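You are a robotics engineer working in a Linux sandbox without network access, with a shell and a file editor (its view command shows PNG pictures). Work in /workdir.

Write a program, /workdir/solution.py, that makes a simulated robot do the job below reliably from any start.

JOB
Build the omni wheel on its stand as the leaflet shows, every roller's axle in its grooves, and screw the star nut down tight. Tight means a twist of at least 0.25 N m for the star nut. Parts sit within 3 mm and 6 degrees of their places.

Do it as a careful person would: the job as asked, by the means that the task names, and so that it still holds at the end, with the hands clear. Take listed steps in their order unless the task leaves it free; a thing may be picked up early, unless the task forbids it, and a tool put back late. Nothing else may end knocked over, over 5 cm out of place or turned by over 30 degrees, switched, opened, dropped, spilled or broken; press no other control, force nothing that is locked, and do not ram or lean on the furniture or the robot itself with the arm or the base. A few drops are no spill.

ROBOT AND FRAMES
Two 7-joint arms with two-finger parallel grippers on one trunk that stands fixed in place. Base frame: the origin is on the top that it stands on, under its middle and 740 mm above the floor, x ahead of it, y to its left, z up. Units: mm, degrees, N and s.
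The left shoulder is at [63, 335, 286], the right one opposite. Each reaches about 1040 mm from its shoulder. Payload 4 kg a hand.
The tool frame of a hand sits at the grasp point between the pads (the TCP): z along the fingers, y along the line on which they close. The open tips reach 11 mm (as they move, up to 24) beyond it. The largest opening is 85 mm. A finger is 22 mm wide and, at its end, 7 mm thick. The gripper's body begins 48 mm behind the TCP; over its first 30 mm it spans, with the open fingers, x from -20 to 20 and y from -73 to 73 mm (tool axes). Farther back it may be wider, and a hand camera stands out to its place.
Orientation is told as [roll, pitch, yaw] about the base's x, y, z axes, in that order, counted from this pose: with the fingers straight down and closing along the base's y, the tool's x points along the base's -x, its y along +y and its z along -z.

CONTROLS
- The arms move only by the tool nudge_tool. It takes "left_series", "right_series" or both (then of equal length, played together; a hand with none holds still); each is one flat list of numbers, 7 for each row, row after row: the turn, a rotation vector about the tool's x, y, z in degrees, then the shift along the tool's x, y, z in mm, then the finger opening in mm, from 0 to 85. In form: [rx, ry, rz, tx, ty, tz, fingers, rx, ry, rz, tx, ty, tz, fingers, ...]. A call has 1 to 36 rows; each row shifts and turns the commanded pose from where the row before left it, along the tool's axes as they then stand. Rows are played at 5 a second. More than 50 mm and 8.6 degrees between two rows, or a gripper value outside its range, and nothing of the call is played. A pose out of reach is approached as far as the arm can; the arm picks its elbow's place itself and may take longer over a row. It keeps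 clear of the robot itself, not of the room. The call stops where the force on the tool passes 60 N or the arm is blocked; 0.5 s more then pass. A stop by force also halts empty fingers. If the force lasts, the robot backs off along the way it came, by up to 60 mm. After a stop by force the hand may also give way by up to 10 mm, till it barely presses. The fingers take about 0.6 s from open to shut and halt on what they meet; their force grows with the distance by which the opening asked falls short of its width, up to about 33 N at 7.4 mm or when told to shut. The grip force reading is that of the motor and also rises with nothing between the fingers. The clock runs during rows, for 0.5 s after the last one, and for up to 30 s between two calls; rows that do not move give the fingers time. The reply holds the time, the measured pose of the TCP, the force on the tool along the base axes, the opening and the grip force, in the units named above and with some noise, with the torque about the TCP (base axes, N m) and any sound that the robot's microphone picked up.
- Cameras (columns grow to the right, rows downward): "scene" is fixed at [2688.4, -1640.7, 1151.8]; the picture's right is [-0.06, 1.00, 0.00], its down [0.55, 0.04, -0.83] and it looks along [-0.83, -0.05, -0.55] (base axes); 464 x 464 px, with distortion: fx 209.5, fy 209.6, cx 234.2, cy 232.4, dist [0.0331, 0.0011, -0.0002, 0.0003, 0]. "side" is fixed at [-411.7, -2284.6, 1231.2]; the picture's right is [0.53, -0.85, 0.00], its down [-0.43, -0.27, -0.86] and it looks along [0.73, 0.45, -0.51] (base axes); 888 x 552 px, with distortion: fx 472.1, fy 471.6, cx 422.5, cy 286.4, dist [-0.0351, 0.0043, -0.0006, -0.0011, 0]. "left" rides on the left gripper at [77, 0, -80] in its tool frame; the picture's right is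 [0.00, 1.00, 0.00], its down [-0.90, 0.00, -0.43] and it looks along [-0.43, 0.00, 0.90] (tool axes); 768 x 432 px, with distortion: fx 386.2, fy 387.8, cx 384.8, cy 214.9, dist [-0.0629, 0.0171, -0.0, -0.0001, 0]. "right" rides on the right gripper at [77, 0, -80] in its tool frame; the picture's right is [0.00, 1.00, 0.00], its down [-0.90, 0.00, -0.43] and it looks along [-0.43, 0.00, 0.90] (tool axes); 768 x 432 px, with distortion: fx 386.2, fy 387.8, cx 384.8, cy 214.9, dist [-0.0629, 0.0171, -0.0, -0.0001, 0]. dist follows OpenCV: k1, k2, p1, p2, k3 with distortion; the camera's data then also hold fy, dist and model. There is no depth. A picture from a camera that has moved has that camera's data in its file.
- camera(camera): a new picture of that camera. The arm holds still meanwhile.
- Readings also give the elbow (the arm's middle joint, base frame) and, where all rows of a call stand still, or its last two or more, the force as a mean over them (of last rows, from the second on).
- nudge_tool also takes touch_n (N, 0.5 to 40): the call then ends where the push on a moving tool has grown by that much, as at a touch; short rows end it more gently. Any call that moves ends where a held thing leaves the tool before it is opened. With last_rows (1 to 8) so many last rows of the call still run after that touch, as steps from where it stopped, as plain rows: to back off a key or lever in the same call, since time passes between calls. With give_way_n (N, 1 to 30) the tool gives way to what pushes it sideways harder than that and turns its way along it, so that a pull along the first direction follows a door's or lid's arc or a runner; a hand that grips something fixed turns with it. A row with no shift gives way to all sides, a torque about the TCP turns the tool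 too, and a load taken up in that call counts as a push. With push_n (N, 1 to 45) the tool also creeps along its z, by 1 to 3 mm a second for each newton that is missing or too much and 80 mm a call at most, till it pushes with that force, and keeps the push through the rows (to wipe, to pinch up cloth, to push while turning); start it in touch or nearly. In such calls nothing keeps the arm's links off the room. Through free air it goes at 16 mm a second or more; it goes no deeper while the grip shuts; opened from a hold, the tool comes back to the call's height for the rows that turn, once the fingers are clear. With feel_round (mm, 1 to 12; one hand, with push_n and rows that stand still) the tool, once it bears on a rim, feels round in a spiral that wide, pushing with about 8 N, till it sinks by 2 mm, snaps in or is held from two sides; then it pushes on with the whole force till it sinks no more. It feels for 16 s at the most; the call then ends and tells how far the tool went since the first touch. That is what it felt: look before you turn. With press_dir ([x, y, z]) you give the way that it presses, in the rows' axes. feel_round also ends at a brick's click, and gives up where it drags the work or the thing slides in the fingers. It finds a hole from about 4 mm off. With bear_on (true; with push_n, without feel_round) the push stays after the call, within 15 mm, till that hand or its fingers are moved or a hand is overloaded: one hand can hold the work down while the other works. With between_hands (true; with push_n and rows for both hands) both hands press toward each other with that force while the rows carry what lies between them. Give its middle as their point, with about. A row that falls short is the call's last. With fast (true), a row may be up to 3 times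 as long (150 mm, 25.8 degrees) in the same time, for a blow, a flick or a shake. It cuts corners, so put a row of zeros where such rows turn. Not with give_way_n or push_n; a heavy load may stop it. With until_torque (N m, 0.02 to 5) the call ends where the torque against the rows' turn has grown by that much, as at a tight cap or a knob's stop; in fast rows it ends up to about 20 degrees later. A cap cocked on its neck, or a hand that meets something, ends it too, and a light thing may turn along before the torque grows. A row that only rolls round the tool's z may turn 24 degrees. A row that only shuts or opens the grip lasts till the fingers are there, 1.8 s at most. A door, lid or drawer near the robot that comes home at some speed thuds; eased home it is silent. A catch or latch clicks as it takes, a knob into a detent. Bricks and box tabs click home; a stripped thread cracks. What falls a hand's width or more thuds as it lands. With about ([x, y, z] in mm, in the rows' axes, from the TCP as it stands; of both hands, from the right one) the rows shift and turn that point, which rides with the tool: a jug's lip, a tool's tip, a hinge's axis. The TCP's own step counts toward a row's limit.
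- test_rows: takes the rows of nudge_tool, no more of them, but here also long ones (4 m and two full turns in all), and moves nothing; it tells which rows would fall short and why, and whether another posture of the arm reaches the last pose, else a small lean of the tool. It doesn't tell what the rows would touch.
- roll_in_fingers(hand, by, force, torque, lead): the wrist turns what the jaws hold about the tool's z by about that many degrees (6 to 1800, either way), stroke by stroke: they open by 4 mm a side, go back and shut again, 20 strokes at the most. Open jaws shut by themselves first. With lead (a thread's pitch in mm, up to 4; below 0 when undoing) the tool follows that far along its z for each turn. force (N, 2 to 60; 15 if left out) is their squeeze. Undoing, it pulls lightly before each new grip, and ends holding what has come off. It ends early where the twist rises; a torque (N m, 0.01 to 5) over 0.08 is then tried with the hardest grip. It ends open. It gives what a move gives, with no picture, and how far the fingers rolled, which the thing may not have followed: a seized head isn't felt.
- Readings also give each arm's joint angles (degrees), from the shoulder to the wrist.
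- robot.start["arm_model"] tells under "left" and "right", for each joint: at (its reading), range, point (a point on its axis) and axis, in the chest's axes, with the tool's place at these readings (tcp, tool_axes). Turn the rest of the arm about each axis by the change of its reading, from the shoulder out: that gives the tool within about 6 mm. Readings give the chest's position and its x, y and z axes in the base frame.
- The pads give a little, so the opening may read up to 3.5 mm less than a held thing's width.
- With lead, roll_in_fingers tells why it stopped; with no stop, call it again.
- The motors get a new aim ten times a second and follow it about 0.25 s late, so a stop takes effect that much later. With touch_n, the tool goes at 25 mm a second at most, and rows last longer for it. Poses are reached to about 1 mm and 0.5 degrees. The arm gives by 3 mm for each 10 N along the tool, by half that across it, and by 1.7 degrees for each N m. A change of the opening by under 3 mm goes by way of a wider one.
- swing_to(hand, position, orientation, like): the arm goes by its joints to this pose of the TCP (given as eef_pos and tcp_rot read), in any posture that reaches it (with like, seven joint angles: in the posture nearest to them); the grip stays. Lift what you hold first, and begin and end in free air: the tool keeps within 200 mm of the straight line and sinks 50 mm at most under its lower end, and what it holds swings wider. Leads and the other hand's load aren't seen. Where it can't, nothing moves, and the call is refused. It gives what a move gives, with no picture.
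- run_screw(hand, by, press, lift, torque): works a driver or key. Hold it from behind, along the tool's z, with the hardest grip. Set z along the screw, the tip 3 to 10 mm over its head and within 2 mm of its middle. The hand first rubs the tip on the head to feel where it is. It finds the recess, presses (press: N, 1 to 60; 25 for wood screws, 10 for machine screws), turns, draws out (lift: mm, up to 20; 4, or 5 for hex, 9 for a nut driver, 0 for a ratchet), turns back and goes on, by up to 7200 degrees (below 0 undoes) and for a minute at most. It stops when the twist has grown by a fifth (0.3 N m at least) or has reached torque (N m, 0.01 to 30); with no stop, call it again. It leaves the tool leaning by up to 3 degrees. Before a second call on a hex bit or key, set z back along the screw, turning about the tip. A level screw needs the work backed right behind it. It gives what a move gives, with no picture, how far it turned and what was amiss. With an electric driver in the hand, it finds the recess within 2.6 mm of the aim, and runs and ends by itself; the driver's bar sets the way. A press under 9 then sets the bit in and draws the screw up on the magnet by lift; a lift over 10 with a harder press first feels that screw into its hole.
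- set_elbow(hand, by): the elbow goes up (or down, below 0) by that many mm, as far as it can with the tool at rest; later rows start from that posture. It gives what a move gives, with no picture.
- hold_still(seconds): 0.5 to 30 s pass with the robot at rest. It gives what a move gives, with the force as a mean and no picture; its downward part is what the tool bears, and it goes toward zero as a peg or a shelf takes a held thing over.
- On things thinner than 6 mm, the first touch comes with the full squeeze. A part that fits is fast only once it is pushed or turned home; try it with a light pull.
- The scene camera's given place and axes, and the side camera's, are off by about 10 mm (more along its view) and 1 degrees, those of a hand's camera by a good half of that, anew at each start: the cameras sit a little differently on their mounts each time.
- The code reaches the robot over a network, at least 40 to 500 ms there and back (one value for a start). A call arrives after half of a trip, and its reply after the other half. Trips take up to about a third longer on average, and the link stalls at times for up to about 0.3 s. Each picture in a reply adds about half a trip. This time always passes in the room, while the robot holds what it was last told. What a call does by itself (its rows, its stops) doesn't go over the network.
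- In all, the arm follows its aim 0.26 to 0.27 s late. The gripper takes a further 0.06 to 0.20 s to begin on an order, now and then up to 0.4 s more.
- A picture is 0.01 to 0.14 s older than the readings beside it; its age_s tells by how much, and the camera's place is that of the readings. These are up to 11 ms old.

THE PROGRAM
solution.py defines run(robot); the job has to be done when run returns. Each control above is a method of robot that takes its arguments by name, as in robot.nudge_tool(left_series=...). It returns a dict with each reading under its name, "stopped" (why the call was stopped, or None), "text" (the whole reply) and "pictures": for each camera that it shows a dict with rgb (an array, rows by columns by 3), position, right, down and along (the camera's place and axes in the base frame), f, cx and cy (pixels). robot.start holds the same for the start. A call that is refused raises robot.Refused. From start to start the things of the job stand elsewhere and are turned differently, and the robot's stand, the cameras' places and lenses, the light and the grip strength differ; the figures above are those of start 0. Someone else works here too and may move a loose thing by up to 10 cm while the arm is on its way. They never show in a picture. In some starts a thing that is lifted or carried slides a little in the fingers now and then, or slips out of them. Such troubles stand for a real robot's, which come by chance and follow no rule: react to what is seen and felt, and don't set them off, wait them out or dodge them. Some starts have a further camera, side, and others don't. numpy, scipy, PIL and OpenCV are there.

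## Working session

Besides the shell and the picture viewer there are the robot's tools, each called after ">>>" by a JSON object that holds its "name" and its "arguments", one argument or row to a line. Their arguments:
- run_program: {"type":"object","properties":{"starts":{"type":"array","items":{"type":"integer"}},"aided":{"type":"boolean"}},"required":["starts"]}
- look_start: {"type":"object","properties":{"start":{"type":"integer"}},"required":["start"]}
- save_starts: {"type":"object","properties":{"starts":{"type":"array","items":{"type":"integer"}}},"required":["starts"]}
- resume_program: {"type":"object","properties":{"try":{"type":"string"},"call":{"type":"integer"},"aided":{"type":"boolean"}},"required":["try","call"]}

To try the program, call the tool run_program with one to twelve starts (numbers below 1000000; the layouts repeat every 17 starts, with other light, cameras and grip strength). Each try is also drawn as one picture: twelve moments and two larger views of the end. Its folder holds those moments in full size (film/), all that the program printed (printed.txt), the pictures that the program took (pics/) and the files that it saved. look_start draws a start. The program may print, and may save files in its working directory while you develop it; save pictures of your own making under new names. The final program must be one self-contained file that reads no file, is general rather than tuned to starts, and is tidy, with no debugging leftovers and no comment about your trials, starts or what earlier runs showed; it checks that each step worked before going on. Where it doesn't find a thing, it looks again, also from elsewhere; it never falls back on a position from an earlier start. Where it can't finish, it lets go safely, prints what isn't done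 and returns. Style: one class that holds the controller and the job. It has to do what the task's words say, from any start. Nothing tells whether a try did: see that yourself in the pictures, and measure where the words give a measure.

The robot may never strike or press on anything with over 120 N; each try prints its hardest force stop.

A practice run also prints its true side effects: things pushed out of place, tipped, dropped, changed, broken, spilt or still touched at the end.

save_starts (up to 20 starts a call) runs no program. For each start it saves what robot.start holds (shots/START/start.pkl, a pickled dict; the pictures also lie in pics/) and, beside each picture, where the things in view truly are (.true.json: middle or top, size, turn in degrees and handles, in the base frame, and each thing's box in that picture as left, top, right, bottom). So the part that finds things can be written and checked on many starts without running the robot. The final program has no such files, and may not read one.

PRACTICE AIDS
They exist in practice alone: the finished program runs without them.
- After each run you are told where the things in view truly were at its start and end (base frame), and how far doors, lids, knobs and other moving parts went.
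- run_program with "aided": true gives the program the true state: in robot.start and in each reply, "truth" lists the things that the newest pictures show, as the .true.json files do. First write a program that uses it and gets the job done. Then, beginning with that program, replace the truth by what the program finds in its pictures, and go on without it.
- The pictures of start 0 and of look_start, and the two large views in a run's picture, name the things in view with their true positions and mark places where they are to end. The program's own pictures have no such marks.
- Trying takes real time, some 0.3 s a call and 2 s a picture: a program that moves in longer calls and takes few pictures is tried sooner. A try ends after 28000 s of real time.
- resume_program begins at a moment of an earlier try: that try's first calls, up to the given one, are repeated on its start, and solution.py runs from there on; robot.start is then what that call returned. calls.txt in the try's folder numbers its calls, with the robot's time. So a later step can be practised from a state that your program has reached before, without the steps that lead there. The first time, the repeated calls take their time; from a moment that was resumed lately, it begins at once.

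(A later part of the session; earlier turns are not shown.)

>>> {"name": "run_program", "arguments": {
  "starts": [72,84,69,80,75,76,77,79,81,85,86,89]
}}

```text
start 72: the program ran to its end; ended at 1073 s after 405 calls; force stops 0; side effects: none; picture: runs/030_start72/film.png
truly, at the start (base frame, mm): wheel stand middle [491.0, -139.0, 69.0], turned 0.0 degrees; rubber roller middle [204.0, -273.0, 29.0], turned -1.0 degrees; rubber roller middle [310.0, -96.0, 29.0], turned -1.0 degrees; rubber roller middle [309.0, -156.0, 29.0], turned -1.0 degrees; rubber roller middle [307.0, -216.0, 29.0], turned -1.0 degrees; rubber roller middle [306.0, -276.0, 29.0], turned -1.0 degrees; wheel plate middle [677.0, -313.0, 19.0], turned 101.0 degrees; wheel plate middle [739.0, -121.0, 28.0], turned -56.0 degrees; wheel plate middle [954.0, -123.0, 22.0], turned -165.0 degrees; star nut middle [973.0, -275.0, 12.0], turned 125.0 degrees; omni wheel leaflet middle [420.0, 120.0, 133.0], turned -10.0 degrees; omni wheel parts board middle [257.0, -184.0, 16.0], turned -1.0 degrees; omni wheel parts board middle [815.0, -177.0, 5.0], turned -1.0 degrees; green main board middle [510.0, 32.0, -176.0], turned 90.0 degrees
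truly, at the end (base frame, mm): wheel stand middle [491.0, -139.0, 69.0], turned 0.0 degrees; rubber roller middle [459.0, -172.0, 92.0], turned -44.0 degrees; rubber roller middle [459.0, -107.0, 92.0], turned -134.0 degrees; rubber roller middle [524.0, -171.0, 92.0], turned 46.0 degrees; rubber roller middle [523.0, -106.0, 92.0], turned 136.0 degrees; rubber roller middle [492.0, -185.0, 56.0], turned -180.0 degrees; rubber roller middle [491.0, -94.0, 56.0], turned -180.0 degrees; rubber roller middle [538.0, -139.0, 56.0], turned 90.0 degrees; wheel plate middle [491.0, -139.0, 51.0], turned 90.0 degrees; wheel plate middle [491.0, -139.0, 78.0], turned -89.0 degrees; wheel plate middle [491.0, -139.0, 108.0], turned -89.0 degrees; star nut middle [491.0, -139.0, 129.0], turned 157.0 degrees; omni wheel leaflet middle [420.0, 120.0, 133.0], turned -10.0 degrees; omni wheel parts board middle [256.0, -184.0, 16.0], turned -1.0 degrees; omni wheel parts board middle [814.0, -177.0, 5.0], turned -1.0 degrees; green main board middle [510.0, 32.0, -176.0], turned 90.0 degrees
truly, parts that move: brown mailer left inner wall turns from 90 (shut) to 0 (open) degrees: 0 at the start, 0 to 0 on the way, 0 at the end; brown mailer left outer wall turns from 90 (shut) to 0 (open) degrees: -0 at the start, -0 to -0 on the way, -0 at the end; brown mailer left lid wing turns from 90 (shut) to 0 (open) degrees: 0 at the start, 0 to 0 on the way, 0 at the end; brown mailer tuck flap turns from 90 (shut) to 0 (open) degrees: -0 at the start, -0 to -0 on the way, -0 at the end; brown mailer lid turns from 90 (shut) to 0 (open) degrees: -0 at the start, -0 to -0 on the way, -0 at the end
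calls 405 real 2106 cpu 73

start 84: the program ran to its end; ended at 1134 s after 456 calls; force stops 0; side effects: none; picture: runs/030_start84/film.png
truly, at the start (base frame, mm): wheel stand middle [517.0, -185.0, 69.0], turned 162.0 degrees; rubber roller middle [201.0, -143.0, 29.0], turned 15.0 degrees; rubber roller middle [216.0, -201.0, 29.0], turned 15.0 degrees; rubber roller middle [231.0, -259.0, 29.0], turned 15.0 degrees; rubber roller middle [246.0, -317.0, 29.0], turned 15.0 degrees; rubber roller middle [299.0, -117.0, 29.0], turned 15.0 degrees; rubber roller middle [315.0, -175.0, 29.0], turned 15.0 degrees; rubber roller middle [330.0, -233.0, 29.0], turned 15.0 degrees; rubber roller middle [345.0, -291.0, 29.0], turned 15.0 degrees; wheel plate middle [721.0, -334.0, 19.0], turned -96.0 degrees; wheel plate middle [710.0, -126.0, 28.0], turned -10.0 degrees; wheel plate middle [894.0, -140.0, 22.0], turned -89.0 degrees; star nut middle [837.0, -377.0, 10.0], turned 120.0 degrees; omni wheel leaflet middle [535.0, 121.0, 133.0], turned -3.0 degrees; omni wheel parts board middle [273.0, -216.0, 16.0], turned 15.0 degrees
truly, at the end (base frame, mm): wheel stand middle [514.0, -171.0, 69.0], turned 164.0 degrees; rubber roller middle [492.0, -131.0, 92.0], turned -151.0 degrees; rubber roller middle [474.0, -192.0, 92.0], turned -61.0 degrees; rubber roller middle [554.0, -149.0, 92.0], turned 119.0 degrees; rubber roller middle [537.0, -211.0, 92.0], turned -152.0 degrees; rubber roller middle [501.0, -216.0, 56.0], turned -16.0 degrees; rubber roller middle [470.0, -159.0, 56.0], turned -106.0 degrees; rubber roller middle [526.0, -128.0, 56.0], turned 164.0 degrees; rubber roller middle [557.0, -184.0, 56.0], turned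 -106.0 degrees; wheel plate middle [514.0, -171.0, 51.0], turned -106.0 degrees; wheel plate middle [514.0, -171.0, 78.0], turned -16.0 degrees; wheel plate middle [514.0, -171.0, 108.0], turned -16.0 degrees; star nut middle [514.0, -171.0, 129.0], turned 147.0 degrees; omni wheel leaflet middle [535.0, 121.0, 133.0], turned -3.0 degrees; omni wheel parts board middle [274.0, -216.0, 16.0], turned 15.0 degrees; omni wheel parts board middle [780.0, -204.0, 5.0], turned -3.0 degrees
truly, parts that move: brown mailer left lid wing turns from 90 (shut) to 0 (open) degrees: 0 at the start, 0 to 0 on the way, 0 at the end
Stopped because the star nut is not tight on the plate. Not done: tightening the star nut.
calls 456 real 2602 cpu 80

start 69: the program ran to its end; ended at 1182 s after 484 calls; force stops 0; side effects: none; picture: runs/030_start69/film.png
truly, at the start (base frame, mm): wheel stand middle [513.0, -94.0, 69.0], turned -164.0 degrees; rubber roller middle [210.0, -123.0, 29.0], turned -4.0 degrees; rubber roller middle [206.0, -183.0, 29.0], turned -4.0 degrees; rubber roller middle [202.0, -243.0, 29.0], turned -4.0 degrees; rubber roller middle [199.0, -303.0, 29.0], turned -4.0 degrees; rubber roller middle [312.0, -129.0, 29.0], turned -4.0 degrees; rubber roller middle [308.0, -189.0, 29.0], turned -4.0 degrees; rubber roller middle [304.0, -249.0, 29.0], turned -4.0 degrees; rubber roller middle [301.0, -309.0, 29.0], turned -4.0 degrees; wheel plate middle [492.0, -312.0, 9.0], turned 25.0 degrees; wheel plate middle [679.0, -307.0, 28.0], turned -39.0 degrees; wheel plate middle [891.0, -242.0, 22.0], turned -115.0 degrees; star nut middle [702.0, -29.0, 14.0], turned -91.0 degrees; omni wheel leaflet middle [436.0, 124.0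, 133.0], turned 5.0 degrees; omni wheel parts board middle [255.0, -215.0, 16.0], turned -4.0 degrees
truly, at the end (base frame, mm): wheel stand middle [513.0, -94.0, 69.0], turned -164.0 degrees; rubber roller middle [525.0, -138.0, 56.0], turned 16.0 degrees; rubber roller middle [535.0, -53.0, 92.0], turned 151.0 degrees; rubber roller middle [473.0, -71.0, 92.0], turned -118.0 degrees; rubber roller middle [491.0, -134.0, 92.0], turned -29.0 degrees; rubber roller middle [553.0, -116.0, 92.0], turned 61.0 degrees; rubber roller middle [500.0, -50.0, 56.0], turned -164.0 degrees; rubber roller middle [557.0, -82.0, 56.0], turned 106.0 degrees; rubber roller middle [469.0, -107.0, 56.0], turned -74.0 degrees; wheel plate middle [513.0, -94.0, 51.0], turned 16.0 degrees; wheel plate middle [513.0, -93.0, 78.0], turned 16.0 degrees; wheel plate middle [513.0, -94.0, 108.0], turned -74.0 degrees; star nut middle [513.0, -94.0, 129.0], turned -92.0 degrees; omni wheel leaflet middle [436.0, 124.0, 133.0], turned 5.0 degrees; omni wheel parts board middle [770.0, -188.0, 5.0], turned 0.0 degrees; omni wheel parts board middle [253.0, -215.0, 16.0], turned -3.0 degrees
truly, parts that move: brown mailer left inner wall turns from 90 (shut) to 0 (open) degrees: 0 at the start, 0 to 0 on the way, 0 at the end
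calls 484 real 2627 cpu 102

start 80: the program ran to its end; ended at 912 s after 393 calls; force stops 0; side effects: none; picture: runs/030_start80/film.png
truly, at the start (base frame, mm): wheel stand middle [486.0, -283.0, 69.0], turned -8.0 degrees; rubber roller middle [187.0, -132.0, 29.0], turned 11.0 degrees; rubber roller middle [199.0, -191.0, 29.0], turned 11.0 degrees; rubber roller middle [210.0, -250.0, 29.0], turned 11.0 degrees; rubber roller middle [221.0, -309.0, 29.0], turned 11.0 degrees; rubber roller middle [288.0, -113.0, 29.0], turned 11.0 degrees; rubber roller middle [299.0, -172.0, 29.0], turned 11.0 degrees; rubber roller middle [310.0, -231.0, 29.0], turned 11.0 degrees; rubber roller middle [321.0, -290.0, 29.0], turned 11.0 degrees; wheel plate middle [672.0, -290.0, 19.0], turned -128.0 degrees; wheel plate middle [506.0, -88.0, 18.0], turned 56.0 degrees; wheel plate middle [855.0, -179.0, 22.0], turned 106.0 degrees; star nut middle [866.0, -338.0, 20.0], turned 5.0 degrees; omni wheel leaflet middle [505.0, 156.0, 133.0], turned 5.0 degrees; omni wheel parts board middle [793.0, -188.0, 5.0], turned -5.0 degrees
truly, at the end (base frame, mm): wheel stand middle [486.0, -283.0, 69.0], turned -8.0 degrees; rubber roller middle [458.0, -247.0, 92.0], turned -142.0 degrees; rubber roller middle [450.0, -311.0, 92.0], turned -53.0 degrees; rubber roller middle [514.0, -319.0, 92.0], turned 38.0 degrees; rubber roller middle [523.0, -256.0, 92.0], turned 128.0 degrees; rubber roller middle [531.0, -289.0, 56.0], turned 82.0 degrees; rubber roller middle [441.0, -277.0, 56.0], turned -98.0 degrees; rubber roller middle [481.0, -329.0, 56.0], turned -8.0 degrees; rubber roller middle [492.0, -237.0, 56.0], turned -8.0 degrees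; wheel plate middle [486.0, -283.0, 51.0], turned -98.0 degrees; wheel plate middle [486.0, -283.0, 78.0], turned -7.0 degrees; wheel plate middle [486.0, -283.0, 108.0], turned 83.0 degrees; star nut middle [486.0, -283.0, 129.0], turned -88.0 degrees; omni wheel leaflet middle [505.0, 156.0, 133.0], turned 5.0 degrees; omni wheel parts board middle [255.0, -211.0, 16.0], turned 11.0 degrees; omni wheel parts board middle [793.0, -188.0, 5.0], turned -5.0 degrees
truly, parts that move: brown mailer left lid wing turns from 90 (shut) to 0 (open) degrees: 0 at the start, 0 to 0 on the way, 0 at the end
calls 393 real 2121 cpu 68

start 75: the program ran to its end; ended at 1249 s after 478 calls; force stops 0; side effects: none; picture: runs/030_start75/film.png
truly, at the start (base frame, mm): wheel stand middle [491.0, -84.0, 69.0], turned 176.0 degrees; rubber roller middle [230.0, -128.0, 29.0], turned -7.0 degrees; rubber roller middle [223.0, -188.0, 29.0], turned -7.0 degrees; rubber roller middle [215.0, -247.0, 29.0], turned -7.0 degrees; rubber roller middle [207.0, -307.0, 29.0], turned -7.0 degrees; rubber roller middle [331.0, -141.0, 29.0], turned -7.0 degrees; rubber roller middle [324.0, -201.0, 29.0], turned -7.0 degrees; rubber roller middle [316.0, -260.0, 29.0], turned -7.0 degrees; rubber roller middle [309.0, -320.0, 29.0], turned -7.0 degrees; wheel plate middle [505.0, -312.0, 9.0], turned -83.0 degrees; wheel plate middle [749.0, -89.0, 28.0], turned 17.0 degrees; wheel plate middle [704.0, -280.0, 22.0], turned 148.0 degrees; star nut middle [883.0, -288.0, 20.0], turned 36.0 degrees; omni wheel leaflet middle [470.0, 149.0, 133.0], turned 9.0 degrees; omni wheel parts board middle [269.0, -223.0, 16.0], turned -7.0 degrees
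truly, at the end (base frame, mm): wheel stand middle [470.0, -79.0, 69.0], turned -167.0 degrees; rubber roller middle [431.0, -55.0, 92.0], turned -122.0 degrees; rubber roller middle [446.0, -118.0, 92.0], turned -31.0 degrees; rubber roller middle [510.0, -103.0, 92.0], turned 58.0 degrees; rubber roller middle [494.0, -40.0, 92.0], turned 148.0 degrees; rubber roller middle [480.0, -123.0, 56.0], turned 14.0 degrees; rubber roller middle [458.0, -35.0, 56.0], turned -167.0 degrees; rubber roller middle [425.0, -90.0, 56.0], turned -76.0 degrees; rubber roller middle [515.0, -68.0, 56.0], turned 104.0 degrees; wheel plate middle [470.0, -79.0, 51.0], turned -76.0 degrees; wheel plate middle [470.0, -79.0, 78.0], turned 13.0 degrees; wheel plate middle [470.0, -79.0, 108.0], turned -167.0 degrees; star nut middle [470.0, -79.0, 129.0], turned 60.0 degrees; omni wheel leaflet middle [470.0, 149.0, 133.0], turned 9.0 degrees; omni wheel parts board middle [268.0, -224.0, 16.0], turned -8.0 degrees; omni wheel parts board middle [780.0, -185.0, 5.0], turned -5.0 degrees
truly, parts that move: brown mailer left lid wing turns from 90 (shut) to 0 (open) degrees: 0 at the start, 0 to 0 on the way, 0 at the end
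Stopped because the star nut is not tight on the plate. Not done: tightening the star nut.
calls 478 real 3166 cpu 76

start 76: the program ran to its end; ended at 1217 s after 432 calls; force stops 0; side effects: none; picture: runs/030_start76/film.png
truly, at the start (base frame, mm): wheel stand middle [499.0, -92.0, 69.0], turned 98.0 degrees; rubber roller middle [211.0, -135.0, 29.0], turned 1.0 degrees; rubber roller middle [212.0, -195.0, 29.0], turned 1.0 degrees; rubber roller middle [213.0, -255.0, 29.0], turned 1.0 degrees; rubber roller middle [214.0, -315.0, 29.0], turned 1.0 degrees; rubber roller middle [313.0, -133.0, 29.0], turned 1.0 degrees; rubber roller middle [314.0, -193.0, 29.0], turned 1.0 degrees; rubber roller middle [315.0, -253.0, 29.0], turned 1.0 degrees; rubber roller middle [316.0, -313.0, 29.0], turned 1.0 degrees; wheel plate middle [610.0, -296.0, 17.0], turned -85.0 degrees; wheel plate middle [745.0, -89.0, 28.0], turned 142.0 degrees; wheel plate middle [922.0, -85.0, 22.0], turned -79.0 degrees; star nut middle [751.0, -310.0, 20.0], turned -48.0 degrees; omni wheel leaflet middle [473.0, 137.0, 133.0], turned 3.0 degrees; omni wheel parts board middle [775.0, -177.0, 5.0], turned -2.0 degrees; omni wheel parts board middle [263.0, -223.0, 16.0], turned 1.0 degrees
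truly, at the end (base frame, mm): wheel stand middle [499.0, -92.0, 69.0], turned 98.0 degrees; rubber roller middle [525.0, -54.0, 92.0], turned 143.0 degrees; rubber roller middle [462.0, -63.0, 92.0], turned -127.0 degrees; rubber roller middle [472.0, -128.0, 92.0], turned -37.0 degrees; rubber roller middle [535.0, -118.0, 92.0], turned 53.0 degrees; rubber roller middle [545.0, -85.0, 56.0], turned 98.0 degrees; rubber roller middle [492.0, -46.0, 56.0], turned -172.0 degrees; rubber roller middle [454.0, -98.0, 56.0], turned -82.0 degrees; rubber roller middle [506.0, -137.0, 56.0], turned 9.0 degrees; wheel plate middle [499.0, -91.0, 51.0], turned -82.0 degrees; wheel plate middle [498.0, -91.0, 78.0], turned -172.0 degrees; wheel plate middle [499.0, -91.0, 108.0], turned -172.0 degrees; star nut middle [499.0, -92.0, 129.0], turned -99.0 degrees; omni wheel leaflet middle [473.0, 137.0, 133.0], turned 3.0 degrees; omni wheel parts board middle [262.0, -223.0, 16.0], turned 1.0 degrees; omni wheel parts board middle [775.0, -177.0, 5.0], turned -2.0 degrees
truly, parts that move: brown mailer left lid wing turns from 90 (shut) to 0 (open) degrees: 0 at the start, 0 to 0 on the way, 0 at the end
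calls 432 real 2361 cpu 77

start 77: the program ran to its end; ended at 1063 s after 452 calls; force stops 0; side effects: none; picture: runs/030_start77/film.png
truly, at the start (base frame, mm): wheel stand middle [515.0, -91.0, 69.0], turned -73.0 degrees; rubber roller middle [196.0, -93.0, 29.0], turned 2.0 degrees; rubber roller middle [197.0, -153.0, 29.0], turned 2.0 degrees; rubber roller middle [199.0, -213.0, 29.0], turned 2.0 degrees; rubber roller middle [200.0, -273.0, 29.0], turned 2.0 degrees; rubber roller middle [298.0, -90.0, 29.0], turned 2.0 degrees; rubber roller middle [299.0, -150.0, 29.0], turned 2.0 degrees; rubber roller middle [301.0, -210.0, 29.0], turned 2.0 degrees; rubber roller middle [302.0, -270.0, 29.0], turned 2.0 degrees; wheel plate middle [711.0, -311.0, 19.0], turned 42.0 degrees; wheel plate middle [713.0, -131.0, 28.0], turned 4.0 degrees; wheel plate middle [855.0, -31.0, 22.0], turned -10.0 degrees; star nut middle [966.0, -211.0, 11.0], turned 35.0 degrees; omni wheel leaflet middle [554.0, 151.0, 133.0], turned 1.0 degrees; omni wheel parts board middle [249.0, -181.0, 16.0], turned 2.0 degrees
truly, at the end (base frame, mm): wheel stand middle [515.0, -91.0, 69.0], turned -73.0 degrees; rubber roller middle [537.0, -51.0, 92.0], turned 152.0 degrees; rubber roller middle [475.0, -69.0, 92.0], turned -118.0 degrees; rubber roller middle [494.0, -132.0, 92.0], turned -28.0 degrees; rubber roller middle [555.0, -112.0, 92.0], turned 62.0 degrees; rubber roller middle [471.0, -105.0, 56.0], turned 107.0 degrees; rubber roller middle [529.0, -135.0, 56.0], turned 17.0 degrees; rubber roller middle [559.0, -79.0, 56.0], turned 107.0 degrees; rubber roller middle [502.0, -47.0, 56.0], turned -163.0 degrees; wheel plate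 middle [515.0, -92.0, 51.0], turned 107.0 degrees; wheel plate middle [515.0, -91.0, 78.0], turned 17.0 degrees; wheel plate middle [516.0, -91.0, 108.0], turned -73.0 degrees; star nut middle [515.0, -91.0, 129.0], turned -93.0 degrees; omni wheel leaflet middle [554.0, 151.0, 133.0], turned 1.0 degrees; omni wheel parts board middle [251.0, -181.0, 16.0], turned 2.0 degrees; omni wheel parts board middle [799.0, -192.0, 5.0], turned 10.0 degrees
calls 450 real 2336 cpu 82

start 79: the program ran to its end; ended at 910 s after 388 calls; force stops 0; side effects: none; picture: runs/030_start79/film.png
truly, at the start (base frame, mm): wheel stand middle [502.0, -115.0, 69.0], turned 138.0 degrees; rubber roller middle [215.0, -125.0, 29.0], turned -9.0 degrees; rubber roller middle [205.0, -184.0, 29.0], turned -9.0 degrees; rubber roller middle [196.0, -244.0, 29.0], turned -9.0 degrees; rubber roller middle [186.0, -303.0, 29.0], turned -9.0 degrees; rubber roller middle [316.0, -141.0, 29.0], turned -9.0 degrees; rubber roller middle [306.0, -201.0, 29.0], turned -9.0 degrees; rubber roller middle [297.0, -260.0, 29.0], turned -9.0 degrees; rubber roller middle [287.0, -319.0, 29.0], turned -9.0 degrees; wheel plate middle [737.0, -296.0, 19.0], turned -112.0 degrees; wheel plate middle [704.0, -94.0, 28.0], turned -4.0 degrees; wheel plate middle [873.0, -43.0, 22.0], turned 132.0 degrees; star nut middle [576.0, -257.0, 10.0], turned -69.0 degrees; omni wheel leaflet middle [474.0, 140.0, 133.0], turned -10.0 degrees; omni wheel parts board middle [251.0, -221.0, 16.0], turned -9.0 degrees
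truly, at the end (base frame, mm): wheel stand middle [502.0, -115.0, 69.0], turned 138.0 degrees; rubber roller middle [536.0, -145.0, 56.0], turned 48.0 degrees; rubber roller middle [456.0, -118.0, 92.0], turned -87.0 degrees; rubber roller middle [505.0, -161.0, 92.0], turned 3.0 degrees; rubber roller middle [549.0, -113.0, 92.0], turned 93.0 degrees; rubber roller middle [468.0, -85.0, 56.0], turned -132.0 degrees; rubber roller middle [534.0, -81.0, 56.0], turned 138.0 degrees; rubber roller middle [471.0, -150.0, 56.0], turned -42.0 degrees; rubber roller middle [500.0, -70.0, 92.0], turned -176.0 degrees; wheel plate middle [502.0, -115.0, 51.0], turned -42.0 degrees; wheel plate middle [502.0, -115.0, 78.0], turned 48.0 degrees; wheel plate middle [502.0, -115.0, 108.0], turned 48.0 degrees; star nut middle [502.0, -115.0, 129.0], turned -123.0 degrees; omni wheel leaflet middle [474.0, 140.0, 133.0], turned -10.0 degrees; omni wheel parts board middle [251.0, -222.0, 16.0], turned -9.0 degrees; omni wheel parts board middle [782.0, -166.0, 5.0], turned 2.0 degrees
truly, parts that move: brown mailer left lid wing turns from 90 (shut) to 0 (open) degrees: 0 at the start, 0 to 0 on the way, 0 at the end
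calls 388 real 2038 cpu 72

start 81: the program ran to its end; ended at 1085 s after 403 calls; force stops 0; side effects: none; picture: runs/030_start81/film.png
truly, at the start (base frame, mm): wheel stand middle [506.0, -213.0, 69.0], turned -71.0 degrees; rubber roller middle [202.0, -112.0, 29.0], turned 3.0 degrees; rubber roller middle [205.0, -172.0, 29.0], turned 3.0 degrees; rubber roller middle [209.0, -231.0, 29.0], turned 3.0 degrees; rubber roller middle [212.0, -291.0, 29.0], turned 3.0 degrees; rubber roller middle [304.0, -106.0, 29.0], turned 3.0 degrees; rubber roller middle [307.0, -166.0, 29.0], turned 3.0 degrees; rubber roller middle [311.0, -226.0, 29.0], turned 3.0 degrees; rubber roller middle [314.0, -286.0, 29.0], turned 3.0 degrees; wheel plate middle [738.0, -284.0, 19.0], turned 179.0 degrees; wheel plate middle [691.0, -121.0, 28.0], turned 172.0 degrees; wheel plate middle [890.0, -73.0, 21.0], turned -57.0 degrees; star nut middle [900.0, -282.0, 20.0], turned -66.0 degrees; omni wheel leaflet middle [409.0, 143.0, 133.0], turned 15.0 degrees; omni wheel parts board middle [773.0, -219.0, 5.0], turned -3.0 degrees; omni wheel parts board middle [258.0, -198.0, 16.0], turned 3.0 degrees
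truly, at the end (base frame, mm): wheel stand middle [505.0, -214.0, 69.0], turned -72.0 degrees; rubber roller middle [525.0, -173.0, 92.0], turned 153.0 degrees; rubber roller middle [463.0, -194.0, 92.0], turned -116.0 degrees; rubber roller middle [485.0, -255.0, 92.0], turned -27.0 degrees; rubber roller middle [547.0, -235.0, 92.0], turned 63.0 degrees; rubber roller middle [520.0, -257.0, 56.0], turned -161.0 degrees; rubber roller middle [548.0, -199.0, 56.0], turned 108.0 degrees; rubber roller middle [461.0, -229.0, 56.0], turned -72.0 degrees; rubber roller middle [491.0, -170.0, 56.0], turned -162.0 degrees; wheel plate middle [505.0, -214.0, 51.0], turned -72.0 degrees; wheel plate middle [505.0, -214.0, 78.0], turned -162.0 degrees; wheel plate middle [505.0, -214.0, 108.0], turned -161.0 degrees; star nut middle [505.0, -214.0, 129.0], turned -154.0 degrees; omni wheel leaflet middle [409.0, 143.0, 133.0], turned 15.0 degrees; omni wheel parts board middle [257.0, -198.0, 16.0], turned 3.0 degrees; omni wheel parts board middle [773.0, -219.0, 5.0], turned -3.0 degrees
truly, parts that move: brown mailer left inner wall turns from 90 (shut) to 0 (open) degrees: 0 at the start, 0 to 0 on the way, 0 at the end
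calls 403 real 2280 cpu 73

start 85: the program ran to its end; ended at 1115 s after 430 calls; force stops 0; side effects: none; picture: runs/030_start85/film.png
truly, at the start (base frame, mm): wheel stand middle [510.0, -138.0, 69.0], turned 0.0 degrees; rubber roller middle [204.0, -125.0, 29.0], turned -1.0 degrees; rubber roller middle [202.0, -185.0, 29.0], turned -1.0 degrees; rubber roller middle [201.0, -245.0, 29.0], turned -1.0 degrees; rubber roller middle [199.0, -305.0, 29.0], turned -1.0 degrees; rubber roller middle [306.0, -128.0, 29.0], turned -1.0 degrees; rubber roller middle [304.0, -188.0, 29.0], turned -1.0 degrees; rubber roller middle [303.0, -248.0, 29.0], turned -1.0 degrees; rubber roller middle [301.0, -308.0, 29.0], turned -1.0 degrees; wheel plate middle [667.0, -272.0, 19.0], turned -21.0 degrees; wheel plate middle [703.0, -122.0, 28.0], turned -8.0 degrees; wheel plate middle [888.0, -227.0, 22.0], turned -23.0 degrees; star nut middle [516.0, -298.0, 10.0], turned 107.0 degrees; omni wheel leaflet middle [452.0, 105.0, 133.0], turned 9.0 degrees; omni wheel parts board middle [253.0, -216.0, 16.0], turned -1.0 degrees
truly, at the end (base frame, mm): wheel stand middle [510.0, -138.0, 69.0], turned 0.0 degrees; rubber roller middle [543.0, -105.0, 92.0], turned 135.0 degrees; rubber roller middle [511.0, -184.0, 56.0], turned 0.0 degrees; rubber roller middle [478.0, -170.0, 92.0], turned -45.0 degrees; rubber roller middle [543.0, -171.0, 92.0], turned 45.0 degrees; rubber roller middle [465.0, -138.0, 56.0], turned -90.0 degrees; rubber roller middle [556.0, -139.0, 56.0], turned 90.0 degrees; rubber roller middle [510.0, -93.0, 56.0], turned 180.0 degrees; rubber roller middle [478.0, -105.0, 92.0], turned -136.0 degrees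; wheel plate middle [510.0, -138.0, 51.0], turned 0.0 degrees; wheel plate middle [510.0, -138.0, 78.0], turned 0.0 degrees; wheel plate middle [510.0, -138.0, 108.0], turned -90.0 degrees; star nut middle [510.0, -138.0, 129.0], turned 69.0 degrees; omni wheel leaflet middle [452.0, 105.0, 133.0], turned 9.0 degrees; omni wheel parts board middle [252.0, -216.0, 16.0], turned -1.0 degrees; omni wheel parts board middle [776.0, -200.0, 5.0], turned -2.0 degrees
calls 430 real 2326 cpu 81

start 86: the program ran to its end; ended at 1036 s after 383 calls; force stops 0; side effects: none; picture: runs/030_start86/film.png
truly, at the start (base frame, mm): wheel stand middle [513.0, -94.0, 69.0], turned -164.0 degrees; rubber roller middle [210.0, -123.0, 29.0], turned -4.0 degrees; rubber roller middle [206.0, -183.0, 29.0], turned -4.0 degrees; rubber roller middle [202.0, -243.0, 29.0], turned -4.0 degrees; rubber roller middle [199.0, -303.0, 29.0], turned -4.0 degrees; rubber roller middle [312.0, -129.0, 29.0], turned -4.0 degrees; rubber roller middle [308.0, -189.0, 29.0], turned -4.0 degrees; rubber roller middle [304.0, -249.0, 29.0], turned -4.0 degrees; rubber roller middle [301.0, -309.0, 29.0], turned -4.0 degrees; wheel plate middle [492.0, -312.0, 9.0], turned 25.0 degrees; wheel plate middle [679.0, -307.0, 28.0], turned -39.0 degrees; wheel plate middle [891.0, -242.0, 22.0], turned -115.0 degrees; star nut middle [702.0, -29.0, 14.0], turned -91.0 degrees; omni wheel leaflet middle [436.0, 124.0, 133.0], turned 5.0 degrees; omni wheel parts board middle [255.0, -215.0, 16.0], turned -4.0 degrees
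truly, at the end (base frame, mm): wheel stand middle [513.0, -94.0, 69.0], turned -164.0 degrees; rubber roller middle [526.0, -138.0, 56.0], turned 16.0 degrees; rubber roller middle [473.0, -72.0, 92.0], turned -119.0 degrees; rubber roller middle [491.0, -135.0, 92.0], turned -29.0 degrees; rubber roller middle [554.0, -117.0, 92.0], turned 61.0 degrees; rubber roller middle [469.0, -107.0, 56.0], turned -74.0 degrees; rubber roller middle [500.0, -50.0, 56.0], turned -164.0 degrees; rubber roller middle [557.0, -81.0, 56.0], turned 106.0 degrees; rubber roller middle [536.0, -54.0, 92.0], turned 151.0 degrees; wheel plate middle [513.0, -94.0, 51.0], turned 16.0 degrees; wheel plate middle [513.0, -94.0, 78.0], turned 16.0 degrees; wheel plate middle [513.0, -93.0, 108.0], turned -74.0 degrees; star nut middle [513.0, -94.0, 129.0], turned -89.0 degrees; omni wheel leaflet middle [436.0, 124.0, 133.0], turned 5.0 degrees; omni wheel parts board middle [770.0, -188.0, 5.0], turned 0.0 degrees; omni wheel parts board middle [255.0, -215.0, 16.0], turned -3.0 degrees
truly, parts that move: brown mailer left inner wall turns from 90 (shut) to 0 (open) degrees: 0 at the start, 0 to 0 on the way, 0 at the end
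calls 383 real 2470 cpu 72

start 89: the program ran to its end; ended at 1175 s after 445 calls; force stops 0; side effects: none; picture: runs/030_start89/film.png
truly, at the start (base frame, mm): wheel stand middle [491.0, -139.0, 69.0], turned 0.0 degrees; rubber roller middle [208.0, -93.0, 29.0], turned -1.0 degrees; rubber roller middle [207.0, -153.0, 29.0], turned -1.0 degrees; rubber roller middle [205.0, -213.0, 29.0], turned -1.0 degrees; rubber roller middle [204.0, -273.0, 29.0], turned -1.0 degrees; rubber roller middle [310.0, -96.0, 29.0], turned -1.0 degrees; rubber roller middle [309.0, -156.0, 29.0], turned -1.0 degrees; rubber roller middle [307.0, -216.0, 29.0], turned -1.0 degrees; rubber roller middle [306.0, -276.0, 29.0], turned -1.0 degrees; wheel plate middle [677.0, -313.0, 19.0], turned 101.0 degrees; wheel plate middle [739.0, -121.0, 28.0], turned -56.0 degrees; wheel plate middle [954.0, -123.0, 22.0], turned -165.0 degrees; star nut middle [973.0, -275.0, 12.0], turned 125.0 degrees; omni wheel leaflet middle [420.0, 120.0, 133.0], turned -10.0 degrees; omni wheel parts board middle [257.0, -184.0, 16.0], turned -1.0 degrees
truly, at the end (base frame, mm): wheel stand middle [454.0, -105.0, 69.0], turned 1.0 degrees; rubber roller middle [486.0, -73.0, 92.0], turned 137.0 degrees; rubber roller middle [421.0, -74.0, 92.0], turned -133.0 degrees; rubber roller middle [423.0, -139.0, 92.0], turned -43.0 degrees; rubber roller middle [488.0, -137.0, 92.0], turned 47.0 degrees; rubber roller middle [456.0, -151.0, 56.0], turned -178.0 degrees; rubber roller middle [409.0, -106.0, 56.0], turned -88.0 degrees; rubber roller middle [501.0, -103.0, 56.0], turned 92.0 degrees; rubber roller middle [454.0, -59.0, 56.0], turned -178.0 degrees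; wheel plate middle [455.0, -105.0, 51.0], turned 92.0 degrees; wheel plate middle [455.0, -105.0, 78.0], turned 2.0 degrees; wheel plate middle [454.0, -105.0, 108.0], turned -178.0 degrees; star nut middle [454.0, -105.0, 129.0], turned -7.0 degrees; omni wheel leaflet middle [420.0, 120.0, 133.0], turned -10.0 degrees; omni wheel parts board middle [259.0, -184.0, 16.0], turned -1.0 degrees; omni wheel parts board middle [815.0, -177.0, 5.0], turned -1.0 degrees
truly, parts that move: brown mailer left inner wall turns from 90 (shut) to 0 (open) degrees: 0 at the start, 0 to 0 on the way, 0 at the end
calls 445 real 2471 cpu 93
```

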